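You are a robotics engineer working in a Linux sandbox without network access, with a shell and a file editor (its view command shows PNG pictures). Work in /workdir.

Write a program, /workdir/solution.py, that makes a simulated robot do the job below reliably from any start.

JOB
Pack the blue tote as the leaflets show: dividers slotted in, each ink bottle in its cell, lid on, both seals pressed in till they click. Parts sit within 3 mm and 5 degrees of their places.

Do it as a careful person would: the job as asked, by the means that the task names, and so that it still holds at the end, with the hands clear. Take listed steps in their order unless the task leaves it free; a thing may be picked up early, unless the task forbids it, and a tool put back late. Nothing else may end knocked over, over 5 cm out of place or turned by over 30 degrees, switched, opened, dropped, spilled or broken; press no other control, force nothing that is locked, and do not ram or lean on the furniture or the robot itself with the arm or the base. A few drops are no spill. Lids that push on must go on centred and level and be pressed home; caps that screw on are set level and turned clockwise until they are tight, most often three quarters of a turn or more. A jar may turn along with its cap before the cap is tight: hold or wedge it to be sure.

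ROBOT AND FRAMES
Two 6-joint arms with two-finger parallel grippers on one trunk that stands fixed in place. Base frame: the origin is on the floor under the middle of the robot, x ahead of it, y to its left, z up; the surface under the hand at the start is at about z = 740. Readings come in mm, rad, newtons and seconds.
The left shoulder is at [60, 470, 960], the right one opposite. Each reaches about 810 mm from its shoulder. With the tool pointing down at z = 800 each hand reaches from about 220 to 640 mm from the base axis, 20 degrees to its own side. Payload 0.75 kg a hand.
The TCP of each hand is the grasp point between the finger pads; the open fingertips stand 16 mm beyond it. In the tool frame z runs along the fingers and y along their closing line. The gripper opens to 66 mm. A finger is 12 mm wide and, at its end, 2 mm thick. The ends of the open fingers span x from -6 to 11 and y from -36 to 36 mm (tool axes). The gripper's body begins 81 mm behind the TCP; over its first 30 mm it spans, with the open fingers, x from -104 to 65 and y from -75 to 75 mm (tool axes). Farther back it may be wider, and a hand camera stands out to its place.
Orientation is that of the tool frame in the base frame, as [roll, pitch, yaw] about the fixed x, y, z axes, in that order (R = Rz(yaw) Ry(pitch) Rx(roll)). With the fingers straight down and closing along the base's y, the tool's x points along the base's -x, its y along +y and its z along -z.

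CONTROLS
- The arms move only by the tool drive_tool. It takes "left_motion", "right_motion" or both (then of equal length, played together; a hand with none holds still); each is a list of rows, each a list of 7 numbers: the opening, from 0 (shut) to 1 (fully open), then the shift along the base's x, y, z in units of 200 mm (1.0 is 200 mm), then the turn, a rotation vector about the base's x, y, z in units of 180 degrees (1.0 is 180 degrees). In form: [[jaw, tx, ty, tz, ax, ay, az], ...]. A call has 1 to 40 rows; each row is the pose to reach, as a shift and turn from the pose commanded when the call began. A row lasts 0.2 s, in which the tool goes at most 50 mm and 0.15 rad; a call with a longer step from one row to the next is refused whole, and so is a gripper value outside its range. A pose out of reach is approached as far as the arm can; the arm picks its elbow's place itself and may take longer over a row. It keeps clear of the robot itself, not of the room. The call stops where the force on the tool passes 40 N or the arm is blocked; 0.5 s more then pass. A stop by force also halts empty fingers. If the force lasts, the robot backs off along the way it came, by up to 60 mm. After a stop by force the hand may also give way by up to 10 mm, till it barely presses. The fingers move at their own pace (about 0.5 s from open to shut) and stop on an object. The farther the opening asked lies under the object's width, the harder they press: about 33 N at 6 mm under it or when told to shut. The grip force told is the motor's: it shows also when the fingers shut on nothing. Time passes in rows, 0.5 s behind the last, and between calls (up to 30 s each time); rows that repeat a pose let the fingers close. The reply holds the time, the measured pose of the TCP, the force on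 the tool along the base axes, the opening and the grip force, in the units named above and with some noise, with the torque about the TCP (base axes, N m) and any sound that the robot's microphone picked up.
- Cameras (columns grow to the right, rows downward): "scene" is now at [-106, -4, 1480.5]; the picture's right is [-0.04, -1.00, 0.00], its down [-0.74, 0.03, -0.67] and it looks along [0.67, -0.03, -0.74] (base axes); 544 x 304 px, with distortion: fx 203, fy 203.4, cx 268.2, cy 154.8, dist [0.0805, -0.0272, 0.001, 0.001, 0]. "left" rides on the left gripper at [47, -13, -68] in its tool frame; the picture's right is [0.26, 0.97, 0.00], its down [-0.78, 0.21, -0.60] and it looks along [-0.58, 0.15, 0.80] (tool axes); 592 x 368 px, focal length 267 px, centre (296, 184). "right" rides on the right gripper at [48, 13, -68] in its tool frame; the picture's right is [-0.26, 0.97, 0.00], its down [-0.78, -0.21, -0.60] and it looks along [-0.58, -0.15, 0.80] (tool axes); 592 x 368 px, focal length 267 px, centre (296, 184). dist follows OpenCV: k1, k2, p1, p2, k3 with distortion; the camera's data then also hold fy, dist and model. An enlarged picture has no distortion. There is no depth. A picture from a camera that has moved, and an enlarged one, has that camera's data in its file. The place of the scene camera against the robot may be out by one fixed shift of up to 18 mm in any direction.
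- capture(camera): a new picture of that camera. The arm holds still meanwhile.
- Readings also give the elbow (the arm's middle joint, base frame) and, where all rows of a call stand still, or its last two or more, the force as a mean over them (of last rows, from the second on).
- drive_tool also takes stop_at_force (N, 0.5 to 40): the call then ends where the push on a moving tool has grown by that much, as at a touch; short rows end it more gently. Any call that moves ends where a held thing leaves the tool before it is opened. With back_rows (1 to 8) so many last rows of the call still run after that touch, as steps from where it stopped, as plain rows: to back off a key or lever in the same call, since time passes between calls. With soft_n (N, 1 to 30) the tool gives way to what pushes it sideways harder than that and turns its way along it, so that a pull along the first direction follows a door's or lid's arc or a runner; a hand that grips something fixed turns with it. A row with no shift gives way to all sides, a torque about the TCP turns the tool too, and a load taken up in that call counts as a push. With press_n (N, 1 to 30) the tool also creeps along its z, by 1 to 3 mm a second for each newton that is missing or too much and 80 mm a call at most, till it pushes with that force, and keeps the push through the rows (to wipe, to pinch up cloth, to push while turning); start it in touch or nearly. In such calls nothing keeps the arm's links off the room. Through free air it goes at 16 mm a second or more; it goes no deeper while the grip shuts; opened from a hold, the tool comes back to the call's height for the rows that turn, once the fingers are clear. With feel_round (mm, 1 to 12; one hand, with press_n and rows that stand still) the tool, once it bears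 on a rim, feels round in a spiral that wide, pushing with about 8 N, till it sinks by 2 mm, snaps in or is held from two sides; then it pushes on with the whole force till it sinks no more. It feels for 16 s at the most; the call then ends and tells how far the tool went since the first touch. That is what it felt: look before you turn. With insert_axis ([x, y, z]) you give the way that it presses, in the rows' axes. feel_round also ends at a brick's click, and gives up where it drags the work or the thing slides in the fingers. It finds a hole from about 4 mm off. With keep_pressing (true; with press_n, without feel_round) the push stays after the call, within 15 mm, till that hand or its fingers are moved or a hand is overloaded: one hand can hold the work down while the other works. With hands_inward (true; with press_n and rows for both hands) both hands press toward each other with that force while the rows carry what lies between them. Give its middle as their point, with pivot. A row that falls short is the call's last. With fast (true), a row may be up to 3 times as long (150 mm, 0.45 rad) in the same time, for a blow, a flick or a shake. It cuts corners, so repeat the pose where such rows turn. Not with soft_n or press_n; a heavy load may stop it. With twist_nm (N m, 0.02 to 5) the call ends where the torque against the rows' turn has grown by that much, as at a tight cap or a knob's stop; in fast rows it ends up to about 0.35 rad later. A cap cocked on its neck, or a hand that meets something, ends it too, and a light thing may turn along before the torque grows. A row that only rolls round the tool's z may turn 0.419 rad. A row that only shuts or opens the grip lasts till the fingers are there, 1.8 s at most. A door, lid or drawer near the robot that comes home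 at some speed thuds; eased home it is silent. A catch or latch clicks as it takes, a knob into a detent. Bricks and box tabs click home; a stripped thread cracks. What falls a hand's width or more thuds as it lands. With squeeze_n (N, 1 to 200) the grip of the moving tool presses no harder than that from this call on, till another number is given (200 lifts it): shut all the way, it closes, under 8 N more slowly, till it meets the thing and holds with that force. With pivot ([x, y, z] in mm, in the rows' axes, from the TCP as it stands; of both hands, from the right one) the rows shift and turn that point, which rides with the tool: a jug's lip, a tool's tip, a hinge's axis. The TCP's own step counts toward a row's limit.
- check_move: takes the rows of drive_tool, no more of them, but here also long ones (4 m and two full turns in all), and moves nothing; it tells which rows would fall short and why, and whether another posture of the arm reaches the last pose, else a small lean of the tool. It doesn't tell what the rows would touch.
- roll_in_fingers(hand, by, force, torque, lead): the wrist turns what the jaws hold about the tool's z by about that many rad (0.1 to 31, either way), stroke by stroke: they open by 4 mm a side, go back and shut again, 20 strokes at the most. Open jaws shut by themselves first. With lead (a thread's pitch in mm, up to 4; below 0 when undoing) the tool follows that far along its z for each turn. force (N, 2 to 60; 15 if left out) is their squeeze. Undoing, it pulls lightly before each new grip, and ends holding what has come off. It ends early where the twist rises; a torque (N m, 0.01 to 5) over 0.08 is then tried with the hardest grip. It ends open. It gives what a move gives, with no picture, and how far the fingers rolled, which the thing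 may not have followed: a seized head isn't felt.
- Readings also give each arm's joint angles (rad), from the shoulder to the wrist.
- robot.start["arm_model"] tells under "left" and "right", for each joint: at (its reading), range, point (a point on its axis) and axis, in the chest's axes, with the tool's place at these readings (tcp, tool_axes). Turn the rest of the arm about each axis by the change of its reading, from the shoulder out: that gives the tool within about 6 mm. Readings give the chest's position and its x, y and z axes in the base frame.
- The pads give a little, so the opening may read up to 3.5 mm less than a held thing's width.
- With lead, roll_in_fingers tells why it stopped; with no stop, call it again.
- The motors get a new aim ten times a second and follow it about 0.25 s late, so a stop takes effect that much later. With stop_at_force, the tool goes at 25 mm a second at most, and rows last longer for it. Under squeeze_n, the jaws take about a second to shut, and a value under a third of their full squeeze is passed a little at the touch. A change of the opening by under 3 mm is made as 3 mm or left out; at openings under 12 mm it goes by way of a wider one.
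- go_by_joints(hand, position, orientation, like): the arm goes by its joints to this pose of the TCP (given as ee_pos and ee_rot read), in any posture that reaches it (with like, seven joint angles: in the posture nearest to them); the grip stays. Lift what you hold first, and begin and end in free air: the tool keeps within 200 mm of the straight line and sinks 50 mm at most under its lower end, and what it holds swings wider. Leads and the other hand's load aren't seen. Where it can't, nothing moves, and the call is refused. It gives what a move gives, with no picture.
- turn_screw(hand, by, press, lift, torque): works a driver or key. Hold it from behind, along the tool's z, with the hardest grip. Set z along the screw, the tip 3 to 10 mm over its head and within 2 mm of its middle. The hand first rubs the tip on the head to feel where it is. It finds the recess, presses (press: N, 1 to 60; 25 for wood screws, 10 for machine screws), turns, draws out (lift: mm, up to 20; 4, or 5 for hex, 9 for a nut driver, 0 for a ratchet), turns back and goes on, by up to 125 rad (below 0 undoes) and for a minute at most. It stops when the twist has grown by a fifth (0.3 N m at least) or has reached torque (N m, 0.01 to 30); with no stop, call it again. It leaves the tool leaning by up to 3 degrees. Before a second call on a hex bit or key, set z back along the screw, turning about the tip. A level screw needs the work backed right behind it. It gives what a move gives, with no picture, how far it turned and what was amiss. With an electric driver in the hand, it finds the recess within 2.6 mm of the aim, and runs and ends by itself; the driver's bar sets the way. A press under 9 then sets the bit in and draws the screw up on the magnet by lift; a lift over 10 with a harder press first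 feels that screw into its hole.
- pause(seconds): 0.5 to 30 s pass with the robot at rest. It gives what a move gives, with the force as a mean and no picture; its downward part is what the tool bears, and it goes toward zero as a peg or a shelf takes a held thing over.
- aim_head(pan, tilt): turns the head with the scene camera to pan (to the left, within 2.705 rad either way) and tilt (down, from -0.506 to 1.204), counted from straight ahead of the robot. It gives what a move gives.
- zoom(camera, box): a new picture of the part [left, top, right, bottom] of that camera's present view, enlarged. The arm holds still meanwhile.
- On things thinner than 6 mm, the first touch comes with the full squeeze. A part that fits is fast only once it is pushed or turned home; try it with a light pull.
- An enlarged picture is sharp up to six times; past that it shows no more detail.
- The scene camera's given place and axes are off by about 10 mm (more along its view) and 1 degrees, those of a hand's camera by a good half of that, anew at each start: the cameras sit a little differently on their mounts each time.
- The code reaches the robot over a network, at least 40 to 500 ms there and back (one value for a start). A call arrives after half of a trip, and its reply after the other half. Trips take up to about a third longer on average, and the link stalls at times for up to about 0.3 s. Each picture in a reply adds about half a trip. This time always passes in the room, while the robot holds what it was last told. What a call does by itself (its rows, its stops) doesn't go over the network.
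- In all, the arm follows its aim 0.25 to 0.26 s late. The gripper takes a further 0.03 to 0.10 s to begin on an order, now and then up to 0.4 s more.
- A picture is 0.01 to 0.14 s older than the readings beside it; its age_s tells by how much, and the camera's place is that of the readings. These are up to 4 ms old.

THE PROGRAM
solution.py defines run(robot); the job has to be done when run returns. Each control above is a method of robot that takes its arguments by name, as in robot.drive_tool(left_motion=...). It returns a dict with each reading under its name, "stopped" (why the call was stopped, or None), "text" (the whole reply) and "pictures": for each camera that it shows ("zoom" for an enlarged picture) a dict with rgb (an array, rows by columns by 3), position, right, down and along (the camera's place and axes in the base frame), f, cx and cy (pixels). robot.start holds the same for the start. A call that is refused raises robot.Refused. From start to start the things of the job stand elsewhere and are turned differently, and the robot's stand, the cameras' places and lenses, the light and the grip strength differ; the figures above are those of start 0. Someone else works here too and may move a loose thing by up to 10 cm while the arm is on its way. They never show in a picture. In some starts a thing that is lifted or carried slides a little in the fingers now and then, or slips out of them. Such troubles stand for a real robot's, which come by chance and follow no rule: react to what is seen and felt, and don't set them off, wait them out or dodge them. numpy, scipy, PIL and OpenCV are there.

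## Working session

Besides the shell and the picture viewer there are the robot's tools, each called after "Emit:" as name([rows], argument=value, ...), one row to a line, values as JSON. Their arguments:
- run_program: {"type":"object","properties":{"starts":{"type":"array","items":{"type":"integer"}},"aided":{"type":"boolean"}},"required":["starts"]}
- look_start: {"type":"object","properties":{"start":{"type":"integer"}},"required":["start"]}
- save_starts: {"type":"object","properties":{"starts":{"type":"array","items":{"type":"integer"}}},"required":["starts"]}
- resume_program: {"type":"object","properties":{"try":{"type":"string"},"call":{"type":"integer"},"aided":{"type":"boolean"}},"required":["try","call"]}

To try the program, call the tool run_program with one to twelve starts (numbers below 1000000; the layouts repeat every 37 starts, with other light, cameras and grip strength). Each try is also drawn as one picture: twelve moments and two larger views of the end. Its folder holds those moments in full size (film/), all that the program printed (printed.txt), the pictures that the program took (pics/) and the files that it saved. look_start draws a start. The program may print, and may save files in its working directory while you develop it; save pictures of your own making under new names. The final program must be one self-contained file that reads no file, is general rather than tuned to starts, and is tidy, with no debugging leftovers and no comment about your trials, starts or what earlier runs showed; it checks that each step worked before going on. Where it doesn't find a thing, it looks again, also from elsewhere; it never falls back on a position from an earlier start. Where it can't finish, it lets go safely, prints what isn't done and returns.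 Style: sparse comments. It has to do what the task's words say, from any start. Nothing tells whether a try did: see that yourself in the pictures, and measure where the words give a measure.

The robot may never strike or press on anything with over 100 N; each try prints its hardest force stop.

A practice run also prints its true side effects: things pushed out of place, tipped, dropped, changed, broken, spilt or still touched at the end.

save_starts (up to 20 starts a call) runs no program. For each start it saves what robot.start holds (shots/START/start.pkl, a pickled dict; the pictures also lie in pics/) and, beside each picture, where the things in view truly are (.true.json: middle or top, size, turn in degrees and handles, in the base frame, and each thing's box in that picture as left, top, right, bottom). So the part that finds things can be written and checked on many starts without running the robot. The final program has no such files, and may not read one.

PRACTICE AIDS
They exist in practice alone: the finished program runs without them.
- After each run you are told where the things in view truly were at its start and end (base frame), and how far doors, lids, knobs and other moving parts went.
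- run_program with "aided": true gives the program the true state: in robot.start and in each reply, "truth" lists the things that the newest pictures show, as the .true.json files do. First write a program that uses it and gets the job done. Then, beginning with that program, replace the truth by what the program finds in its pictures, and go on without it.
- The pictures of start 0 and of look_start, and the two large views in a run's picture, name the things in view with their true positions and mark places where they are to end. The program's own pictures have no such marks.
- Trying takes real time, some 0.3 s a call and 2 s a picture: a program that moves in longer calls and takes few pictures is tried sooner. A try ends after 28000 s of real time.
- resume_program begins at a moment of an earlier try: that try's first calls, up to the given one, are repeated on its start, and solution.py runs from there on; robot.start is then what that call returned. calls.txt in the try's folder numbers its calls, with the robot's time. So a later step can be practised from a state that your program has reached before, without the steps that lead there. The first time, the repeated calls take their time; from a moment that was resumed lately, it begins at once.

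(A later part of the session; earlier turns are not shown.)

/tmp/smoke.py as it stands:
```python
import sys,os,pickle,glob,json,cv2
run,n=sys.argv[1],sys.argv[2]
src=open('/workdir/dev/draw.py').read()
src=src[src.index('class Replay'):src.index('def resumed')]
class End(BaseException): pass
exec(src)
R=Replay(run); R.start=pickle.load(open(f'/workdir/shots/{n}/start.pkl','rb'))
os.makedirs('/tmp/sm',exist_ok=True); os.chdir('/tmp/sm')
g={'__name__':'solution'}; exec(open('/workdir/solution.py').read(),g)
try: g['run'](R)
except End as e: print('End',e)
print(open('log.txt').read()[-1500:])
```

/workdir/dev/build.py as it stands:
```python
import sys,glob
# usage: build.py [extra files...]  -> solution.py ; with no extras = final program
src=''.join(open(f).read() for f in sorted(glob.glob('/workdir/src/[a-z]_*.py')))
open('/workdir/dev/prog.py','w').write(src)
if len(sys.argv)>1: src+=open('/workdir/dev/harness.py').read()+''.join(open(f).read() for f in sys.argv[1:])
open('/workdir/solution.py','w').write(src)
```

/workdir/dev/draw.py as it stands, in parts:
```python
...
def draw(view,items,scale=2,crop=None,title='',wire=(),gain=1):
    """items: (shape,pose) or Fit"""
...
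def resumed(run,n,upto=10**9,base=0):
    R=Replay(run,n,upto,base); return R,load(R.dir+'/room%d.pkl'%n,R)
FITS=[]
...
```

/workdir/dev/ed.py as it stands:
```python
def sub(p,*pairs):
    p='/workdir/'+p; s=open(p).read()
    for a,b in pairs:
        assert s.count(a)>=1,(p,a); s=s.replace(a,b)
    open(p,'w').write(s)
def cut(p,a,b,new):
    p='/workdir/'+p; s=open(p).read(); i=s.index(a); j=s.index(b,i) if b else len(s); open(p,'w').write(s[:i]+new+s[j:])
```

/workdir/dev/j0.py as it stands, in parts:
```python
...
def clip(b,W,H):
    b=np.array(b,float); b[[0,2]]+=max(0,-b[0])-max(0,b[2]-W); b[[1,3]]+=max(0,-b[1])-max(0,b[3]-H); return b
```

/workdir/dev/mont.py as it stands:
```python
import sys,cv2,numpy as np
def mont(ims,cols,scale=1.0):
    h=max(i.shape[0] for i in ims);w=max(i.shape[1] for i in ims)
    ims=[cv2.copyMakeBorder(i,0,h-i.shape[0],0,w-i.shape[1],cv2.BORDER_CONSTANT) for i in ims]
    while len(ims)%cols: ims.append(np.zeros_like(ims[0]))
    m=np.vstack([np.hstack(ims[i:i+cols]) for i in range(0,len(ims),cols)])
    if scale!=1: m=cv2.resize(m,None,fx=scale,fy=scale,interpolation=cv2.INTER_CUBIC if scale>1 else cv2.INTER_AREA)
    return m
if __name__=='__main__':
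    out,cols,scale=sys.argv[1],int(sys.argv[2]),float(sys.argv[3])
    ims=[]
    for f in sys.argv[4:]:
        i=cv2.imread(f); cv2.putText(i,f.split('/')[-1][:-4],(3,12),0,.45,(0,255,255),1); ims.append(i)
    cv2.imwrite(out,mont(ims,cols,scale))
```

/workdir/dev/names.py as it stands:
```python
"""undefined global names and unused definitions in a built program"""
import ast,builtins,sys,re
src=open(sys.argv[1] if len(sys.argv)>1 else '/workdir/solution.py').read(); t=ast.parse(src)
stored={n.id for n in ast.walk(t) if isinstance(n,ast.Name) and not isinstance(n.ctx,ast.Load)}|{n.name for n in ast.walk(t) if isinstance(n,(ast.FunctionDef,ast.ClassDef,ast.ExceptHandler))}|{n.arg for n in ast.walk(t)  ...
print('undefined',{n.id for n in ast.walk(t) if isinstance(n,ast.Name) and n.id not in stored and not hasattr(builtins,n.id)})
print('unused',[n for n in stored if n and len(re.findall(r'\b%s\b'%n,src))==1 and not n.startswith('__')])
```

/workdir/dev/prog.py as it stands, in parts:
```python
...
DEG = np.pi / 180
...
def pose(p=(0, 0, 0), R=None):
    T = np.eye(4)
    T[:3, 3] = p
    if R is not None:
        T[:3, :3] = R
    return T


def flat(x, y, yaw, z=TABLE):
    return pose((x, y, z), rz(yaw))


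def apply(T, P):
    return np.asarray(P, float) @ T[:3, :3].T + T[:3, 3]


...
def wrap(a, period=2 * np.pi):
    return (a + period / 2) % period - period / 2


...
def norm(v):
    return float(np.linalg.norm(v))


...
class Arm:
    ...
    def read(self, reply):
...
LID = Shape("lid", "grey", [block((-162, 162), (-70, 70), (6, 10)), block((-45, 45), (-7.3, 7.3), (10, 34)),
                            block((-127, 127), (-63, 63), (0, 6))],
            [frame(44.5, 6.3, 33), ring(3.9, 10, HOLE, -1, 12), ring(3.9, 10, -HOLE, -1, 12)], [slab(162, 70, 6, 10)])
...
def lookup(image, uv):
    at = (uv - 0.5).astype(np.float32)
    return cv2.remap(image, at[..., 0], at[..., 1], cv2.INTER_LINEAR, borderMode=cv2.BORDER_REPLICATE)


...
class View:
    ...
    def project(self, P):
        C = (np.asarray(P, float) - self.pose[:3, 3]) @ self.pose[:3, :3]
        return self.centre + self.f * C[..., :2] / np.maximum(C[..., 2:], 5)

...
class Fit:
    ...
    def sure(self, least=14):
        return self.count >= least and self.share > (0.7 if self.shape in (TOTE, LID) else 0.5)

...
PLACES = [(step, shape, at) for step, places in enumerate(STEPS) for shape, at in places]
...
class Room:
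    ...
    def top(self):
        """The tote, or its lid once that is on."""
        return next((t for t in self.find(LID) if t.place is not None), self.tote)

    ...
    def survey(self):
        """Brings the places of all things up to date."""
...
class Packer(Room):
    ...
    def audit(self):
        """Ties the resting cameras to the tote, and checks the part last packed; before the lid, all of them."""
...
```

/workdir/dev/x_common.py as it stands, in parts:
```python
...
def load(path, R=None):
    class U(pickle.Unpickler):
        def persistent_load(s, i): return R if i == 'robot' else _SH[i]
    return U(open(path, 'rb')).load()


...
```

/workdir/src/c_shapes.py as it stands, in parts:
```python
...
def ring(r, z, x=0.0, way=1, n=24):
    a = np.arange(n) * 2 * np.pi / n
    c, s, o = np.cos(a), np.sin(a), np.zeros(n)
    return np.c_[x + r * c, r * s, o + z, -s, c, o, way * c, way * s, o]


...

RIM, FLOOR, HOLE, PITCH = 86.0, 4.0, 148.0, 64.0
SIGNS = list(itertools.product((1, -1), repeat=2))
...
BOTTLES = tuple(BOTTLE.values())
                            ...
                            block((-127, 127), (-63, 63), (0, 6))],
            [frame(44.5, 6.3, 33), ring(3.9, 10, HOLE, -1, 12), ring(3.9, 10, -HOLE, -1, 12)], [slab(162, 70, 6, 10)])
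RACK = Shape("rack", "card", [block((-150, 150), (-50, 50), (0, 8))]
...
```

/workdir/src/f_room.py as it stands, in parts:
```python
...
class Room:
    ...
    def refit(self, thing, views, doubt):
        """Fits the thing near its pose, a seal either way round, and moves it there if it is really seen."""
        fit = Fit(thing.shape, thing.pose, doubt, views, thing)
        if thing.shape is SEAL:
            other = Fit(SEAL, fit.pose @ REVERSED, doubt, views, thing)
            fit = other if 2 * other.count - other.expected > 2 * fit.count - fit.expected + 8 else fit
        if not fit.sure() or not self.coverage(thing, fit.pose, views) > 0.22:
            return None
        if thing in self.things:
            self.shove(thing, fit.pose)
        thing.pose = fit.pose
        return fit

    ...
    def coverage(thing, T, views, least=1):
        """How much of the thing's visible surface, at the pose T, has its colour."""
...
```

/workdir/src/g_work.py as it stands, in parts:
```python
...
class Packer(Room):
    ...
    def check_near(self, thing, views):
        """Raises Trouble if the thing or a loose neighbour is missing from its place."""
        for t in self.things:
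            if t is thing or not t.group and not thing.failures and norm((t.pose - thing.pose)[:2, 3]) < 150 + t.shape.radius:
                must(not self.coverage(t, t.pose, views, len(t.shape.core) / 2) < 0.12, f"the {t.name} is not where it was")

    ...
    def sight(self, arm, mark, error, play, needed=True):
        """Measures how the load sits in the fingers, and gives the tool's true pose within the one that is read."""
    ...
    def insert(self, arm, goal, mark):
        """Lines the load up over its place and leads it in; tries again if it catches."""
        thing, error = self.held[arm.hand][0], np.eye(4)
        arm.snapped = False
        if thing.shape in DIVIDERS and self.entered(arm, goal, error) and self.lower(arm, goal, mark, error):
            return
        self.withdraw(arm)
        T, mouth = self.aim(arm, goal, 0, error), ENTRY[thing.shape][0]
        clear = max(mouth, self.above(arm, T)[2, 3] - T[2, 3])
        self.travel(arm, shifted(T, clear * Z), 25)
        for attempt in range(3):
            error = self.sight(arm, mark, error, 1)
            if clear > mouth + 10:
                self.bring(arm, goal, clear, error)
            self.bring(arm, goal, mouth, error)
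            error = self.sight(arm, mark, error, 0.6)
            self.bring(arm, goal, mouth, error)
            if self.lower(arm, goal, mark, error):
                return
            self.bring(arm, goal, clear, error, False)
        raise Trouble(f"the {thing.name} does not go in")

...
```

View /workdir/dev/m.png

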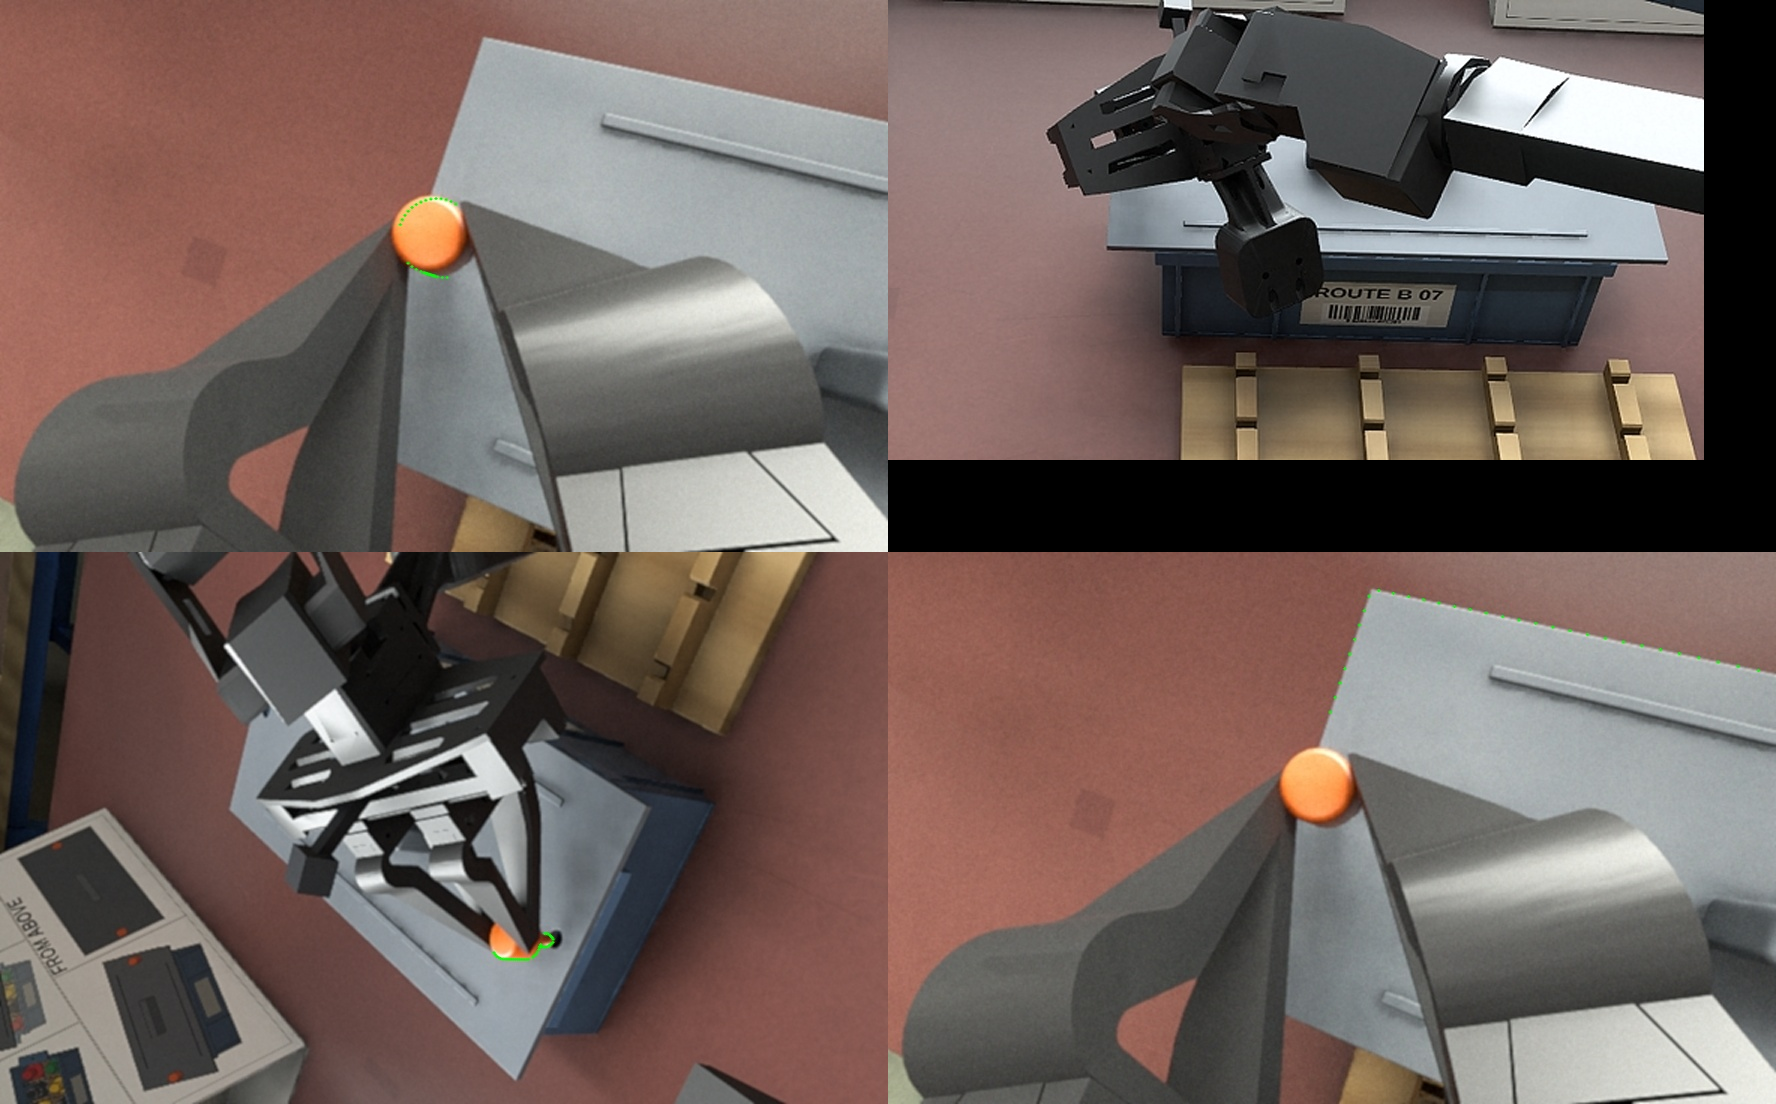

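```bash
cd /workdir; cat > /tmp/t.py <<'E'
exec(open('/workdir/dev/draw.py').read())
import re
def holes(v,T,z,s=8):
    out=[]
    for sx in (1,-1):
        a=np.arange(-9,9,1/s)+.5/s
        P=apply(T,np.stack(np.broadcast_arrays(sx*147.5+a[None,:],a[:,None],z),-1))
        im=lookup(v.rgb,v.project(P)).sum(2); bg=np.median(im); w=np.clip((bg-im)/(bg-im.min())-.35,0,.3)
        out+=[sx*147.5+(w*a[None,:]).sum()/w.sum(),(w*a[:,None]).sum()/w.sum(),np.sqrt(w.sum()/.3/np.pi)/s]
    return np.array(out)
for n in (195,198,200,211,213,215,216):
    run='035_start%d'%n; L=open('/workdir/runs/%s/log.txt'%run).read()
    cps=[(int(m.group(1)),m.group(2)) for m in re.finditer(r'CHECKPOINT (\d+)(?:(?!CHECKPOINT).)*?MOVE (\w+ \w+)',L,re.S)]
    lid=[c for c,m in cps if 'lid' in m][-1]; seal=[c for c,m in cps if c>lid][0]
    for c in (cps[0][0] if 0 else lid,seal):
        R,room=resumed(run,c); FITS.clear()
        try: room.survey(); room.audit()
        except BaseException as e: print('x',repr(e)); continue
        for f in FITS:
            if f.shape is room.top().shape and f.share>.9 and f.count>100: 
                v=f.views[0]; T=f.pose if f is FITS[0] else room.top().pose
                print(n,f.shape.name,v.camera,holes(v,T,10 if f.shape is LID else 86))
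E
python /tmp/t.py
```

```text
195 tote scene [ 147.13   -0.15    3.63 -147.04   -0.25    3.6 ]
195 tote scene [ 147.11   -0.14    3.62 -147.06   -0.25    3.6 ]
195 tote left [ 147.03   -0.06    3.32 -147.09   -0.07    3.04]
195 lid scene [ 147.11   -0.03    4.24 -147.05   -0.07    4.21]
195 lid scene [ 147.11   -0.1     4.26 -147.01   -0.07    4.16]
195 lid left [ 146.76   -0.59    3.72 -147.89   -0.45    3.87]
195 lid right [ 147.44   -0.      4.13 -146.89    0.18    3.7 ]
198 tote scene [ 147.11   -0.1     3.74 -147.01   -0.21    3.72]
198 tote scene [ 147.1    -0.11    3.75 -147.02   -0.22    3.72]
198 tote left [ 147.06   -0.03    3.48 -147.46   -0.02    3.18]
198 tote right [ 147.06    0.01    3.43 -147.01   -0.12    3.67]
198 lid scene [ 147.12   -0.04    4.24 -147.08   -0.05    4.13]
198 lid scene [ 147.11   -0.04    4.19 -146.93    0.09    4.03]
198 lid left [ 146.94   -0.57    3.82 -148.     -1.35    3.96]
198 lid right [ 147.37   -0.06    4.22 -147.21   -0.05    3.72]
200 tote scene [ 147.14   -0.2     3.69 -147.     -0.33    3.65]
200 tote scene [ 147.14   -0.2     3.68 -147.     -0.33    3.65]
200 tote left [ 146.99   -0.03    3.56 -147.17   -0.01    3.39]
200 tote right [ 147.22    0.03    3.54 -146.99   -0.07    3.68]
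200 lid scene [ 147.03    0.07    4.27 -146.99    0.07    4.23]
200 lid scene [ 147.09    0.1     4.28 -146.98    0.08    4.24]
200 lid left [ 147.98    0.44    4.11 -147.      0.54    3.89]
200 lid right [ 147.08    0.09    4.07 -147.23    0.18    4.23]
211 tote scene [ 147.09   -0.24    3.69 -147.06   -0.17    3.65]
211 tote scene [ 147.07   -0.23    3.7  -147.08   -0.21    3.66]
211 tote left [ 147.01   -0.08    3.65 -147.31   -0.09    3.46]
211 tote right [ 147.39   -0.04    3.55 -147.12   -0.1     3.77]
211 lid scene [ 147.      0.05    4.12 -147.07   -0.08    4.29]
211 lid scene [ 147.08   -0.1     4.13 -147.08   -0.11    4.27]
211 lid left [ 147.37    0.09    3.85 -147.51   -0.31    4.25]
211 lid right [ 147.74    0.2     4.28 -147.01    0.14    4.18]
213 tote scene [ 147.11   -0.17    3.79 -147.14   -0.05    3.86]
213 tote scene [ 147.12   -0.17    3.79 -147.12   -0.05    3.86]
213 tote left [ 147.05   -0.09    3.34 -147.24   -0.15    2.98]
213 tote right [ 147.12   -0.05    2.98 -147.09   -0.04    3.39]
213 lid scene [ 147.13   -0.02    4.41 -147.05   -0.      4.26]
213 lid scene [ 147.13    0.03    4.34 -147.06    0.01    4.36]
213 lid left [ 146.9    -0.23    3.42 -147.48   -0.31    3.86]
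213 lid right [ 147.77   -0.08    3.89 -146.63   -0.01    3.76]
215 tote scene [ 147.08   -0.03    3.84 -147.1    -0.08    3.84]
215 tote scene [ 147.09   -0.08    3.81 -147.05   -0.09    3.85]
215 tote left [ 146.99   -0.06    3.5  -147.29   -0.08    3.16]
215 tote right [ 147.08   -0.2     3.49 -146.96    0.09    3.75]
215 lid scene [ 146.94   -0.07    4.46 -147.09    0.01    4.32]
215 lid scene [ 146.92   -0.03    4.41 -147.05   -0.07    4.42]
215 lid left [ 146.91    0.04    3.64 -148.25   -0.2     4.03]
215 lid right [ 147.36    0.09    4.22 -146.99    0.37    3.9 ]
216 tote scene [ 147.02   -0.1     3.64 -147.08   -0.24    3.59]
216 tote scene [ 147.03   -0.09    3.64 -147.09   -0.24    3.58]
216 tote left [ 147.03   -0.05    3.55 -147.39    0.02    3.23]
216 tote right [ 147.28    0.06    3.41 -147.09   -0.03    3.61]
216 lid scene [ 146.96   -0.09    4.09 -147.1    -0.11    4.18]
216 lid scene [ 146.79    0.05    4.02 -146.99   -0.1     4.22]
216 lid left [ 147.42   -0.51    3.71 -147.41   -0.37    4.13]
216 lid right [ 147.73   -0.08    4.19 -146.93    0.08    3.98]
```

```bash
cd /workdir; cat > /tmp/e.py <<'E'
import sys; sys.path.insert(0,'/workdir/dev')
from ed import *
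sub('src/c_shapes.py',("86.0, 4.0, 148.0, 64.0","86.0, 4.0, 147.0, 64.0"),("ring(3.9, 10, HOLE, -1, 12), ring(3.9, 10, -HOLE, -1, 12)","ring(4.2, 10, HOLE, -1, 12), ring(4.2, 10, -HOLE, -1, 12)"))
sub('src/f_room.py',("        if not fit.sure() or not self.coverage(thing, fit.pose, views) > 0.22:","        if not fit.sure() or thing is not self.tote and not self.coverage(thing, fit.pose, views) > 0.22:"))
sub('src/g_work.py',("""        for t in self.things:
            if t is thing or not t.group and""","""        for t in self.things:
            if t is thing is not self.tote or not t.group and"""),
("""        for attempt in range(3):
            error = self.sight(arm, mark, error, 1)
""","""        sideways = 1.4 * (thing.shape not in BOTTLES) * (X if thing.failures % 2 else Y)
        for goal in (goal, goal @ pose(sideways), goal @ pose(-sideways)):
            error = self.sight(arm, mark, error, 1)
"""),
("tries again if it catches.","if it catches, tries a little to either side."))
E
python /tmp/e.py; python dev/build.py; cat > dev/final.py <<'E'
"""last true offsets of the packed parts in the tote's true frame (aided runs)"""
import sys; sys.path.insert(0,'/workdir/dev')
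from draw import *
for d in sorted(glob.glob('/workdir/runs/%s*'%sys.argv[1])):
    log=[l for l in pickle.load(open(d+'/rec.pkl','rb')) if not isinstance(l[2],str)]
    out={}
    for i,l in enumerate(log):
        tr=l[2].get('truth'); t=[o for o in tr or [] if 'blue' in o['name']]
        if not t: continue
        T=flat(*t[0]['centre'][:2],wrap(t[0]['yaw']*DEG-np.pi/2,np.pi)+np.pi/2)
        for o in tr:
            p=apply(inv(T),o['centre'])
            for k,(st,sh,at) in enumerate(PLACES):
                key={'seal':'orange seal','lid':'lid'}.get(sh.name,sh.name.split()[0]); e=p-apply(at,sh.middle)
                if key in o['name'] and norm(e)<12: out[k]=(round(norm(e),1),o.get('tilt'),i)
    print(d[-8:],len(log),' '.join('%d:%s/%s'%(k,*out[k][:2]) for k in sorted(out)),'seen till',min(v[2] for v in out.values()))
E
python dev/final.py 035
```

```text
start195 1151 0:0.0/0 1:0.0/0 2:0.6/0 3:1.0/0 4:1.4/0 5:0.7/0 6:0.5/0 7:1.7/0 8:1.8/0 9:1.1/0 10:1.2/0 11:1.3/0 12:0.0/0 13:0.6/0 14:1.6/0 seen till 997
start196 969 0:0.0/0 1:0.0/0 2:1.5/0 3:1.0/0 4:0.4/0 5:1.2/0 6:0.6/0 8:0.6/0 9:1.6/0 10:1.1/0 11:1.2/0 seen till 968
start198 1070 0:0.0/0 1:0.0/0 2:0.4/0 3:0.4/0 4:0.7/0 5:0.5/0 6:0.5/0 7:1.3/0 8:0.5/0 9:0.8/0 10:0.8/0 11:0.4/0 12:1.0/0 13:0.8/0 14:0.7/0 seen till 928
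start200 1035 0:0.0/0 1:0.0/0 2:1.2/0 3:0.6/0 4:0.5/0 5:0.5/0 6:0.5/0 7:0.7/0 8:0.9/0 9:0.8/0 10:0.8/0 11:1.8/0 12:0.0/0 13:1.6/0 14:0.7/0 seen till 910
start211 1334 0:0.0/0 1:1.4/0 2:1.4/0 3:1.0/0 4:0.8/0 5:1.6/0 6:1.2/0 7:1.2/0 8:1.2/0 9:1.2/0 10:1.6/0 11:0.8/0 12:0.0/0 13:1.0/0 14:1.0/0 seen till 1228
start213 1146 0:0.0/0 1:1.0/0 2:1.0/0 3:1.0/0 4:2.1/0 5:2.1/0 6:1.2/0 7:1.2/0 8:1.2/0 9:1.2/0 10:0.8/0 11:1.6/0 12:0.0/0 13:1.6/0 14:0.6/0 seen till 926
start215 1187 0:1.0/0 1:0.0/0 2:1.3/0 3:0.4/0 4:1.7/0 5:1.2/0 6:1.4/0 7:0.5/0 8:0.5/0 9:0.8/0 10:1.6/0 11:1.4/0 12:1.0/0 13:0.6/0 14:0.8/0 seen till 1042
start216 1547 0:0.0/0 1:0.0/0 2:0.0/0 3:0.0/0 4:0.8/0 5:0.8/0 6:0.6/0 7:1.5/0 8:0.6/0 9:2.1/0 10:0.8/0 11:0.8/0 12:1.0/0 13:0.0/0 14:0.0/0 seen till 1438
```

```bash
cd /workdir; python dev/build.py dev/x_common.py dev/x_spy.py dev/x_6.py; python dev/names.py; python /tmp/smoke.py 035_start195 195 | tail -5 | cut -c1-150; df -h /workdir | tail -1; du -sh runs
```

```text
undefined set()
unused ['persistent_id', 'rc', 'copyreg', 'cube', 'persistent_load', 'compare']
   fit294 tote s n[0] s0.00 d[ 0.  0.  0. -0. -0. -0.] sd
   fit295 tote l n[0] s0.00 d[ 0.  0.  0. -0. -0. -0.] sd
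   fit296 lid s+l n[151, 141] s0.88 d[-0.1  0.1 -0.1  0.  -0.  -0.1] sd[0.1 0.2 0.2 0.1 0.1 0.1]
   fit297 lid s+l n[152, 141] s0.88 d[-0.1  0.1 -0.1  0.  -0.  -0.1] sd[0.1 0.2 0.2 0.1 0.1 0.1]

/dev/vda        252G   11G   71G  13% /
8.6G	runs
```

Emit:
run_program(starts=[373,375,376,377,382,384,386,387,388,389,391,392], aided=true)

```text
start 373: the program ran to its end; ended at 1549 s after 900 calls; force stops 0; side effects: none; picture: runs/036_start373/film.png
truly, at the start (base frame, mm): blue tote middle [483.0, 61.0, 783.0], turned -93.0 degrees; long divider middle [354.0, 44.0, 774.0], turned -93.0 degrees; short divider middle [322.0, 124.0, 774.0], turned -93.0 degrees; short divider middle [315.0, -32.0, 774.0], turned -93.0 degrees; short divider middle [286.0, 126.0, 774.0], turned -93.0 degrees; red ink bottle middle [303.0, 257.0, 776.0], turned -96.0 degrees; black ink bottle middle [445.0, 382.0, 776.0], turned -103.0 degrees; yellow ink bottle middle [632.0, 202.0, 776.0], turned 176.0 degrees; green ink bottle middle [318.0, 463.0, 776.0], turned 171.0 degrees; green ink bottle middle [476.0, 493.0, 776.0], turned 122.0 degrees; yellow ink bottle middle [537.0, 272.0, 776.0], turned 96.0 degrees; black ink bottle middle [574.0, 351.0, 776.0], turned -75.0 degrees; red ink bottle middle [565.0, 503.0, 776.0], turned -18.0 degrees; grey tote lid middle [449.0, -331.0, 757.0], turned 2.0 degrees; orange seal middle [513.0, -147.0, 749.0], turned -47.0 degrees; orange seal middle [435.0, -190.0, 749.0], turned 122.0 degrees
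truly, at the end (base frame, mm): blue tote middle [470.0, 78.0, 783.0], turned -98.0 degrees; grey tote lid middle [469.0, 78.0, 837.0], turned -98.0 degrees; orange seal middle [450.0, -67.0, 830.0], turned -84.0 degrees; orange seal middle [489.0, 224.0, 830.0], turned 79.0 degrees; seal holder middle [315.0, -155.0, 751.0], turned -90.0 degrees
trying again: the yellow bottle is not where it was
undone 0

start 375: the program ran to its end; ended at 1475 s after 917 calls; force stops 0; side effects: none; picture: runs/036_start375/film.png
truly, at the start (base frame, mm): blue tote middle [511.0, -44.0, 783.0], turned -89.0 degrees; long divider middle [386.0, -22.0, 774.0], turned -85.0 degrees; short divider middle [343.0, 52.0, 774.0], turned -85.0 degrees; short divider middle [357.0, -103.0, 774.0], turned -85.0 degrees; short divider middle [308.0, 49.0, 774.0], turned -85.0 degrees; red ink bottle middle [464.0, 226.0, 776.0], turned -149.0 degrees; black ink bottle middle [311.0, 352.0, 776.0], turned 63.0 degrees; yellow ink bottle middle [667.0, 107.0, 776.0], turned 34.0 degrees; green ink bottle middle [348.0, 218.0, 776.0], turned -51.0 degrees; green ink bottle middle [522.0, 418.0, 776.0], turned -2.0 degrees; yellow ink bottle middle [393.0, 321.0, 776.0], turned 180.0 degrees; black ink bottle middle [557.0, 311.0, 776.0], turned 63.0 degrees; red ink bottle middle [611.0, 197.0, 776.0], turned 92.0 degrees; grey tote lid middle [457.0, -412.0, 757.0], turned 9.0 degrees; orange seal middle [499.0, -259.0, 749.0], turned -40.0 degrees; orange seal middle [323.0, -286.0, 749.0], turned 5.0 degrees
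truly, at the end (base frame, mm): blue tote middle [486.0, 40.0, 783.0], turned -90.0 degrees; grey tote lid middle [486.0, 40.0, 837.0], turned -91.0 degrees; orange seal middle [485.0, -107.0, 830.0], turned -77.0 degrees; orange seal middle [488.0, 187.0, 830.0], turned 14.0 degrees; seal holder middle [365.0, -255.0, 751.0], turned -90.0 degrees
undone 0

start 376: the program ran to its end; ended at 1679 s after 949 calls; force stops 0; side effects: none; picture: runs/036_start376/film.png
truly, at the start (base frame, mm): blue tote middle [528.0, -9.0, 783.0], turned 91.0 degrees; long divider middle [355.0, -8.0, 774.0], turned -92.0 degrees; short divider middle [322.0, 72.0, 774.0], turned -92.0 degrees; short divider middle [315.0, -84.0, 774.0], turned -92.0 degrees; short divider middle [286.0, 73.0, 774.0], turned -92.0 degrees; red ink bottle middle [592.0, 207.0, 776.0], turned -50.0 degrees; black ink bottle middle [422.0, 235.0, 776.0], turned 96.0 degrees; yellow ink bottle middle [510.0, 196.0, 776.0], turned -90.0 degrees; green ink bottle middle [597.0, 303.0, 776.0], turned -153.0 degrees; green ink bottle middle [595.0, 399.0, 776.0], turned 83.0 degrees; yellow ink bottle middle [503.0, 443.0, 776.0], turned -77.0 degrees; black ink bottle middle [340.0, 217.0, 776.0], turned -90.0 degrees; red ink bottle middle [367.0, 316.0, 776.0], turned -66.0 degrees; grey tote lid middle [444.0, -360.0, 757.0], turned 177.0 degrees; orange seal middle [430.0, -249.0, 749.0], turned 25.0 degrees; orange seal middle [517.0, -226.0, 749.0], turned -173.0 degrees
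truly, at the end (base frame, mm): blue tote middle [467.0, 17.0, 783.0], turned 81.0 degrees; grey tote lid middle [467.0, 18.0, 837.0], turned 81.0 degrees; orange seal middle [489.0, 163.0, 830.0], turned 76.0 degrees; orange seal middle [444.0, -128.0, 830.0], turned -85.0 degrees; seal holder middle [315.0, -205.0, 751.0], turned -90.0 degrees
undone 0

start 377: the program ran to its end; ended at 1388 s after 930 calls; force stops 0; side effects: none; picture: runs/036_start377/film.png
truly, at the start (base frame, mm): blue tote middle [523.0, 74.0, 783.0], turned -97.0 degrees; long divider middle [401.0, 50.0, 774.0], turned -90.0 degrees; short divider middle [365.0, 128.0, 774.0], turned -90.0 degrees; short divider middle [365.0, -28.0, 774.0], turned -90.0 degrees; short divider middle [329.0, 128.0, 774.0], turned -90.0 degrees; red ink bottle middle [441.0, 294.0, 776.0], turned 111.0 degrees; black ink bottle middle [674.0, 186.0, 776.0], turned -64.0 degrees; yellow ink bottle middle [541.0, 349.0, 776.0], turned 96.0 degrees; green ink bottle middle [356.0, 423.0, 776.0], turned 38.0 degrees; green ink bottle middle [543.0, 426.0, 776.0], turned 9.0 degrees; yellow ink bottle middle [460.0, 482.0, 776.0], turned 56.0 degrees; black ink bottle middle [631.0, 360.0, 776.0], turned -5.0 degrees; red ink bottle middle [329.0, 299.0, 776.0], turned -152.0 degrees; grey tote lid middle [537.0, -409.0, 757.0], turned -29.0 degrees; orange seal middle [286.0, -36.0, 749.0], turned 65.0 degrees; orange seal middle [523.0, -164.0, 749.0], turned 147.0 degrees
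truly, at the end (base frame, mm): blue tote middle [526.0, 72.0, 783.0], turned -97.0 degrees; grey tote lid middle [526.0, 72.0, 837.0], turned 83.0 degrees; orange seal middle [543.0, 218.0, 830.0], turned 81.0 degrees; orange seal middle [509.0, -74.0, 830.0], turned -107.0 degrees; seal holder middle [365.0, -155.0, 751.0], turned -90.0 degrees
trying again: the arm was stopped
undone 0

start 382: the program ran to its end; ended at 1795 s after 1001 calls; force stops 0; side effects: none; picture: runs/036_start382/film.png
truly, at the start (base frame, mm): blue tote middle [532.0, -106.0, 783.0], turned 100.0 degrees; long divider middle [401.0, -50.0, 774.0], turned -90.0 degrees; short divider middle [365.0, 28.0, 774.0], turned -90.0 degrees; short divider middle [365.0, -128.0, 774.0], turned -90.0 degrees; short divider middle [329.0, 28.0, 774.0], turned -90.0 degrees; red ink bottle middle [521.0, 313.0, 776.0], turned -130.0 degrees; black ink bottle middle [324.0, 257.0, 776.0], turned 78.0 degrees; yellow ink bottle middle [654.0, 158.0, 776.0], turned 97.0 degrees; green ink bottle middle [332.0, 370.0, 776.0], turned 67.0 degrees; green ink bottle middle [460.0, 122.0, 776.0], turned -95.0 degrees; yellow ink bottle middle [423.0, 361.0, 776.0], turned 25.0 degrees; black ink bottle middle [614.0, 343.0, 776.0], turned -128.0 degrees; red ink bottle middle [376.0, 181.0, 776.0], turned 98.0 degrees; grey tote lid middle [510.0, -442.0, 757.0], turned 159.0 degrees; orange seal middle [288.0, -26.0, 749.0], turned -148.0 degrees; orange seal middle [302.0, -280.0, 749.0], turned 112.0 degrees
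truly, at the end (base frame, mm): blue tote middle [511.0, 82.0, 783.0], turned 82.0 degrees; grey tote lid middle [511.0, 83.0, 837.0], turned -97.0 degrees; orange seal middle [530.0, 228.0, 830.0], turned 83.0 degrees; orange seal middle [491.0, -63.0, 830.0], turned -53.0 degrees; seal holder middle [365.0, -255.0, 751.0], turned -90.0 degrees
trying again: the black bottle is not where it was
undone 0

start 384: the program ran to its end; ended at 1465 s after 852 calls; force stops 0; side effects: none; picture: runs/036_start384/film.png
truly, at the start (base frame, mm): blue tote middle [529.0, -151.0, 783.0], turned 99.0 degrees; long divider middle [372.0, -61.0, 774.0], turned -89.0 degrees; short divider middle [334.0, 16.0, 774.0], turned -89.0 degrees; short divider middle [337.0, -140.0, 774.0], turned -89.0 degrees; short divider middle [298.0, 15.0, 774.0], turned -89.0 degrees; red ink bottle middle [403.0, 444.0, 776.0], turned -7.0 degrees; black ink bottle middle [295.0, 169.0, 776.0], turned 85.0 degrees; yellow ink bottle middle [459.0, 225.0, 776.0], turned 108.0 degrees; green ink bottle middle [373.0, 300.0, 776.0], turned 173.0 degrees; green ink bottle middle [516.0, 345.0, 776.0], turned -33.0 degrees; yellow ink bottle middle [297.0, 255.0, 776.0], turned 91.0 degrees; black ink bottle middle [485.0, 83.0, 776.0], turned -25.0 degrees; red ink bottle middle [387.0, 146.0, 776.0], turned -86.0 degrees; grey tote lid middle [461.0, -488.0, 757.0], turned -165.0 degrees; orange seal middle [352.0, -306.0, 749.0], turned -51.0 degrees; orange seal middle [302.0, -324.0, 749.0], turned -169.0 degrees
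truly, at the end (base frame, mm): blue tote middle [498.0, 38.0, 783.0], turned 82.0 degrees; long divider middle [498.0, 38.0, 770.0], turned -98.0 degrees; short divider middle [498.0, 39.0, 770.0], turned 172.0 degrees; short divider middle [507.0, 102.0, 770.0], turned -8.0 degrees; short divider middle [488.0, -25.0, 770.0], turned 172.0 degrees; red ink bottle middle [516.0, -62.0, 780.0], turned 180.0 degrees; black ink bottle middle [524.0, 3.0, 780.0], turned -178.0 degrees; yellow ink bottle middle [461.0, 12.0, 780.0], turned 130.0 degrees; green ink bottle middle [452.0, -52.0, 780.0], turned 75.0 degrees; green ink bottle middle [544.0, 129.0, 780.0], turned -86.0 degrees; yellow ink bottle middle [534.0, 66.0, 780.0], turned -97.0 degrees; black ink bottle middle [470.0, 75.0, 780.0], turned -4.0 degrees; red ink bottle middle [480.0, 139.0, 780.0], turned -94.0 degrees; grey tote lid middle [461.0, -488.0, 757.0], turned -165.0 degrees; orange seal middle [352.0, -306.0, 749.0], turned -51.0 degrees; orange seal middle [302.0, -324.0, 749.0], turned -169.0 degrees
trying again: the hand does not get round the long divider
stopped: no short divider is in sight and reach
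undone 4

start 386: the program ran to its end; ended at 1902 s after 1076 calls; force stops 0; side effects: none; picture: runs/036_start386/film.png
truly, at the start (base frame, mm): blue tote middle [540.0, -50.0, 783.0], turned -90.0 degrees; long divider middle [388.0, -44.0, 774.0], turned -87.0 degrees; short divider middle [348.0, 32.0, 774.0], turned -87.0 degrees; short divider middle [356.0, -124.0, 774.0], turned -87.0 degrees; short divider middle [312.0, 30.0, 774.0], turned -87.0 degrees; red ink bottle middle [488.0, 368.0, 776.0], turned 12.0 degrees; black ink bottle middle [324.0, 165.0, 776.0], turned 41.0 degrees; yellow ink bottle middle [664.0, 137.0, 776.0], turned -67.0 degrees; green ink bottle middle [464.0, 280.0, 776.0], turned -80.0 degrees; green ink bottle middle [538.0, 181.0, 776.0], turned -39.0 degrees; yellow ink bottle middle [558.0, 280.0, 776.0], turned 157.0 degrees; black ink bottle middle [664.0, 239.0, 776.0], turned 6.0 degrees; red ink bottle middle [445.0, 180.0, 776.0], turned 34.0 degrees; grey tote lid middle [552.0, -415.0, 757.0], turned 71.0 degrees; orange seal middle [354.0, -405.0, 749.0], turned -92.0 degrees; orange seal middle [438.0, -137.0, 749.0], turned 62.0 degrees
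truly, at the end (base frame, mm): blue tote middle [481.0, 82.0, 783.0], turned -90.0 degrees; grey tote lid middle [481.0, 82.0, 837.0], turned 90.0 degrees; orange seal middle [481.0, 229.0, 830.0], turned 44.0 degrees; orange seal middle [481.0, -65.0, 830.0], turned 7.0 degrees; seal holder middle [365.0, -255.0, 751.0], turned -90.0 degrees
undone 0

start 387: the program ran to its end; ended at 165 s after 109 calls; force stops 0; side effects: none; picture: runs/036_start387/film.png
truly, at the start (base frame, mm): blue tote middle [528.0, 57.0, 783.0], turned -85.0 degrees; long divider middle [392.0, 54.0, 774.0], turned -86.0 degrees; short divider middle [350.0, 129.0, 774.0], turned -86.0 degrees; short divider middle [362.0, -26.0, 774.0], turned -86.0 degrees; short divider middle [315.0, 126.0, 774.0], turned -86.0 degrees; red ink bottle middle [330.0, 441.0, 776.0], turned -118.0 degrees; black ink bottle middle [352.0, 311.0, 776.0], turned -109.0 degrees; yellow ink bottle middle [660.0, 162.0, 776.0], turned -16.0 degrees; green ink bottle middle [444.0, 351.0, 776.0], turned -32.0 degrees; green ink bottle middle [523.0, 325.0, 776.0], turned -87.0 degrees; yellow ink bottle middle [627.0, 431.0, 776.0], turned -70.0 degrees; black ink bottle middle [667.0, 312.0, 776.0], turned -142.0 degrees; red ink bottle middle [436.0, 269.0, 776.0], turned -3.0 degrees; grey tote lid middle [509.0, -364.0, 757.0], turned 38.0 degrees; orange seal middle [596.0, -172.0, 749.0], turned -136.0 degrees; orange seal middle [311.0, -242.0, 749.0], turned 99.0 degrees
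truly, at the end (base frame, mm): blue tote middle [585.0, -21.0, 783.0], turned -85.0 degrees; long divider middle [392.0, 54.0, 774.0], turned -86.0 degrees; short divider middle [350.0, 129.0, 774.0], turned -86.0 degrees; short divider middle [362.0, -26.0, 774.0], turned -86.0 degrees; short divider middle [315.0, 126.0, 774.0], turned -86.0 degrees; red ink bottle middle [330.0, 441.0, 776.0], turned -118.0 degrees; black ink bottle middle [352.0, 311.0, 776.0], turned -109.0 degrees; yellow ink bottle middle [660.0, 162.0, 776.0], turned -16.0 degrees; green ink bottle middle [444.0, 351.0, 776.0], turned -32.0 degrees; green ink bottle middle [523.0, 325.0, 776.0], turned -87.0 degrees; yellow ink bottle middle [627.0, 431.0, 776.0], turned -70.0 degrees; black ink bottle middle [667.0, 312.0, 776.0], turned -142.0 degrees; red ink bottle middle [436.0, 269.0, 776.0], turned -3.0 degrees; grey tote lid middle [509.0, -364.0, 757.0], turned 38.0 degrees; orange seal middle [596.0, -172.0, 749.0], turned -136.0 degrees; orange seal middle [311.0, -242.0, 749.0], turned 99.0 degrees
trying again: the tote is not where it was
stopped: no long divider is in sight and reach
undone 15

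start 388: the program ran to its end; ended at 1915 s after 1123 calls; force stops 0; side effects: none; picture: runs/036_start388/film.png
truly, at the start (base frame, mm): blue tote middle [481.0, -73.0, 783.0], turned 89.0 degrees; long divider middle [351.0, 36.0, 774.0], turned -96.0 degrees; short divider middle [324.0, 118.0, 774.0], turned -96.0 degrees; short divider middle [306.0, -37.0, 774.0], turned -96.0 degrees; short divider middle [288.0, 122.0, 774.0], turned -96.0 degrees; red ink bottle middle [430.0, 404.0, 776.0], turned 68.0 degrees; black ink bottle middle [447.0, 180.0, 776.0], turned -179.0 degrees; yellow ink bottle middle [611.0, 163.0, 776.0], turned 147.0 degrees; green ink bottle middle [576.0, 456.0, 776.0], turned 137.0 degrees; green ink bottle middle [624.0, 61.0, 776.0], turned -43.0 degrees; yellow ink bottle middle [336.0, 464.0, 776.0], turned -109.0 degrees; black ink bottle middle [444.0, 272.0, 776.0], turned -111.0 degrees; red ink bottle middle [363.0, 272.0, 776.0], turned 174.0 degrees; grey tote lid middle [423.0, -426.0, 757.0], turned -22.0 degrees; orange seal middle [239.0, -224.0, 749.0], turned 122.0 degrees; orange seal middle [350.0, -147.0, 749.0], turned -14.0 degrees
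truly, at the end (base frame, mm): blue tote middle [468.0, 115.0, 783.0], turned 81.0 degrees; long divider middle [468.0, 115.0, 770.0], turned -99.0 degrees; short divider middle [479.0, 178.0, 770.0], turned 171.0 degrees; short divider middle [459.0, 51.0, 770.0], turned 171.0 degrees; short divider middle [469.0, 115.0, 770.0], turned 171.0 degrees; black ink bottle middle [497.0, 75.0, 780.0], turned -156.0 degrees; yellow ink bottle middle [507.0, 144.0, 780.0], turned 151.0 degrees; green ink bottle middle [519.0, 209.0, 780.0], turned 36.0 degrees; green ink bottle middle [422.0, 20.0, 780.0], turned -54.0 degrees; yellow ink bottle middle [432.0, 83.0, 780.0], turned 4.0 degrees; black ink bottle middle [441.0, 155.0, 780.0], turned -104.0 degrees; grey tote lid middle [468.0, 116.0, 837.0], turned -99.0 degrees; orange seal middle [239.0, -224.0, 749.0], turned 122.0 degrees; orange seal middle [446.0, -30.0, 830.0], turned -40.0 degrees; seal holder middle [315.0, -230.0, 751.0], turned -88.0 degrees
stopped: no seal is in sight and reach
undone 1

start 389: the program ran to its end; ended at 1966 s after 1093 calls; force stops 0; side effects: none; picture: runs/036_start389/film.png
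truly, at the start (base frame, mm): blue tote middle [535.0, 6.0, 783.0], turned -100.0 degrees; long divider middle [386.0, 66.0, 774.0], turned -93.0 degrees; short divider middle [355.0, 146.0, 774.0], turned -93.0 degrees; short divider middle [346.0, -10.0, 774.0], turned -93.0 degrees; short divider middle [319.0, 148.0, 774.0], turned -93.0 degrees; red ink bottle middle [525.0, 392.0, 776.0], turned -82.0 degrees; black ink bottle middle [324.0, 301.0, 776.0], turned 57.0 degrees; yellow ink bottle middle [524.0, 471.0, 776.0], turned 16.0 degrees; green ink bottle middle [444.0, 331.0, 776.0], turned -45.0 degrees; green ink bottle middle [660.0, 263.0, 776.0], turned 50.0 degrees; yellow ink bottle middle [348.0, 423.0, 776.0], turned -168.0 degrees; black ink bottle middle [459.0, 226.0, 776.0], turned 19.0 degrees; red ink bottle middle [436.0, 450.0, 776.0], turned 114.0 degrees; grey tote lid middle [524.0, -376.0, 757.0], turned 178.0 degrees; orange seal middle [375.0, -208.0, 749.0], turned 147.0 degrees; orange seal middle [308.0, -272.0, 749.0], turned -3.0 degrees
truly, at the end (base frame, mm): blue tote middle [493.0, 42.0, 783.0], turned -97.0 degrees; long divider middle [493.0, 42.0, 770.0], turned -97.0 degrees; short divider middle [502.0, 105.0, 770.0], turned -7.0 degrees; short divider middle [485.0, -22.0, 770.0], turned -8.0 degrees; short divider middle [493.0, 42.0, 770.0], turned -7.0 degrees; red ink bottle middle [525.0, 392.0, 776.0], turned -82.0 degrees; black ink bottle middle [523.0, -3.0, 801.0], turned 161.0 degrees; yellow ink bottle middle [457.0, 14.0, 780.0], turned 8.0 degrees; green ink bottle middle [538.0, 134.0, 780.0], turned -143.0 degrees; green ink bottle middle [660.0, 263.0, 776.0], turned 50.0 degrees; yellow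 ink bottle middle [529.0, 70.0, 780.0], turned -23.0 degrees; black ink bottle middle [465.0, 79.0, 780.0], turned 26.0 degrees; red ink bottle middle [474.0, 142.0, 780.0], turned 61.0 degrees; grey tote lid middle [524.0, -376.0, 757.0], turned 178.0 degrees; orange seal middle [375.0, -208.0, 749.0], turned 147.0 degrees; orange seal middle [308.0, -272.0, 749.0], turned -3.0 degrees
trying again: the black bottle does not go in
trying again: the black bottle does not go in
trying again: the black bottle does not go in
trying again: the black bottle is not seen in the hand
stopped: the arm was stopped
undone 6

start 391: the program ran to its end; ended at 1494 s after 1010 calls; force stops 0; side effects: none; picture: runs/036_start391/film.png
truly, at the start (base frame, mm): blue tote middle [499.0, 41.0, 783.0], turned -91.0 degrees; long divider middle [361.0, 67.0, 774.0], turned -91.0 degrees; short divider middle [326.0, 145.0, 774.0], turned -91.0 degrees; short divider middle [323.0, -11.0, 774.0], turned -91.0 degrees; short divider middle [290.0, 146.0, 774.0], turned -91.0 degrees; red ink bottle middle [474.0, 296.0, 776.0], turned 50.0 degrees; black ink bottle middle [288.0, 285.0, 776.0], turned -89.0 degrees; yellow ink bottle middle [611.0, 285.0, 776.0], turned -86.0 degrees; green ink bottle middle [456.0, 397.0, 776.0], turned -4.0 degrees; green ink bottle middle [396.0, 483.0, 776.0], turned -167.0 degrees; yellow ink bottle middle [354.0, 387.0, 776.0], turned -100.0 degrees; black ink bottle middle [614.0, 406.0, 776.0], turned -70.0 degrees; red ink bottle middle [369.0, 304.0, 776.0], turned 157.0 degrees; grey tote lid middle [466.0, -376.0, 757.0], turned 92.0 degrees; orange seal middle [286.0, -123.0, 749.0], turned -22.0 degrees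; orange seal middle [293.0, -243.0, 749.0], turned -10.0 degrees
truly, at the end (base frame, mm): blue tote middle [471.0, 101.0, 783.0], turned -99.0 degrees; grey tote lid middle [471.0, 102.0, 837.0], turned -99.0 degrees; orange seal middle [493.0, 247.0, 830.0], turned -81.0 degrees; orange seal middle [449.0, -44.0, 830.0], turned -72.0 degrees; seal holder middle [315.0, -155.0, 751.0], turned -90.0 degrees
trying again: the yellow bottle is not where it was
trying again: the lid does not go in
undone 0

start 392: the program ran to its end; ended at 1720 s after 941 calls; force stops 0; side effects: none; picture: runs/036_start392/film.png
truly, at the start (base frame, mm): blue tote middle [490.0, -50.0, 783.0], turned -90.0 degrees; long divider middle [351.0, -50.0, 774.0], turned -90.0 degrees; short divider middle [315.0, 28.0, 774.0], turned -90.0 degrees; short divider middle [315.0, -128.0, 774.0], turned -90.0 degrees; short divider middle [279.0, 28.0, 774.0], turned -90.0 degrees; red ink bottle middle [613.0, 151.0, 776.0], turned -125.0 degrees; black ink bottle middle [314.0, 259.0, 776.0], turned -89.0 degrees; yellow ink bottle middle [598.0, 252.0, 776.0], turned -12.0 degrees; green ink bottle middle [482.0, 204.0, 776.0], turned -96.0 degrees; green ink bottle middle [499.0, 371.0, 776.0], turned -81.0 degrees; yellow ink bottle middle [281.0, 389.0, 776.0], turned 3.0 degrees; black ink bottle middle [336.0, 161.0, 776.0], turned 129.0 degrees; red ink bottle middle [421.0, 375.0, 776.0], turned 101.0 degrees; grey tote lid middle [531.0, -427.0, 757.0], turned 77.0 degrees; orange seal middle [390.0, -213.0, 749.0], turned 102.0 degrees; orange seal middle [268.0, -358.0, 749.0], turned -59.0 degrees
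truly, at the end (base frame, mm): blue tote middle [446.0, 18.0, 783.0], turned -91.0 degrees; grey tote lid middle [446.0, 18.0, 837.0], turned -91.0 degrees; orange seal middle [449.0, 165.0, 830.0], turned 1.0 degrees; orange seal middle [444.0, -129.0, 830.0], turned -65.0 degrees; seal holder middle [315.0, -255.0, 751.0], turned -90.0 degrees
undone 0
```

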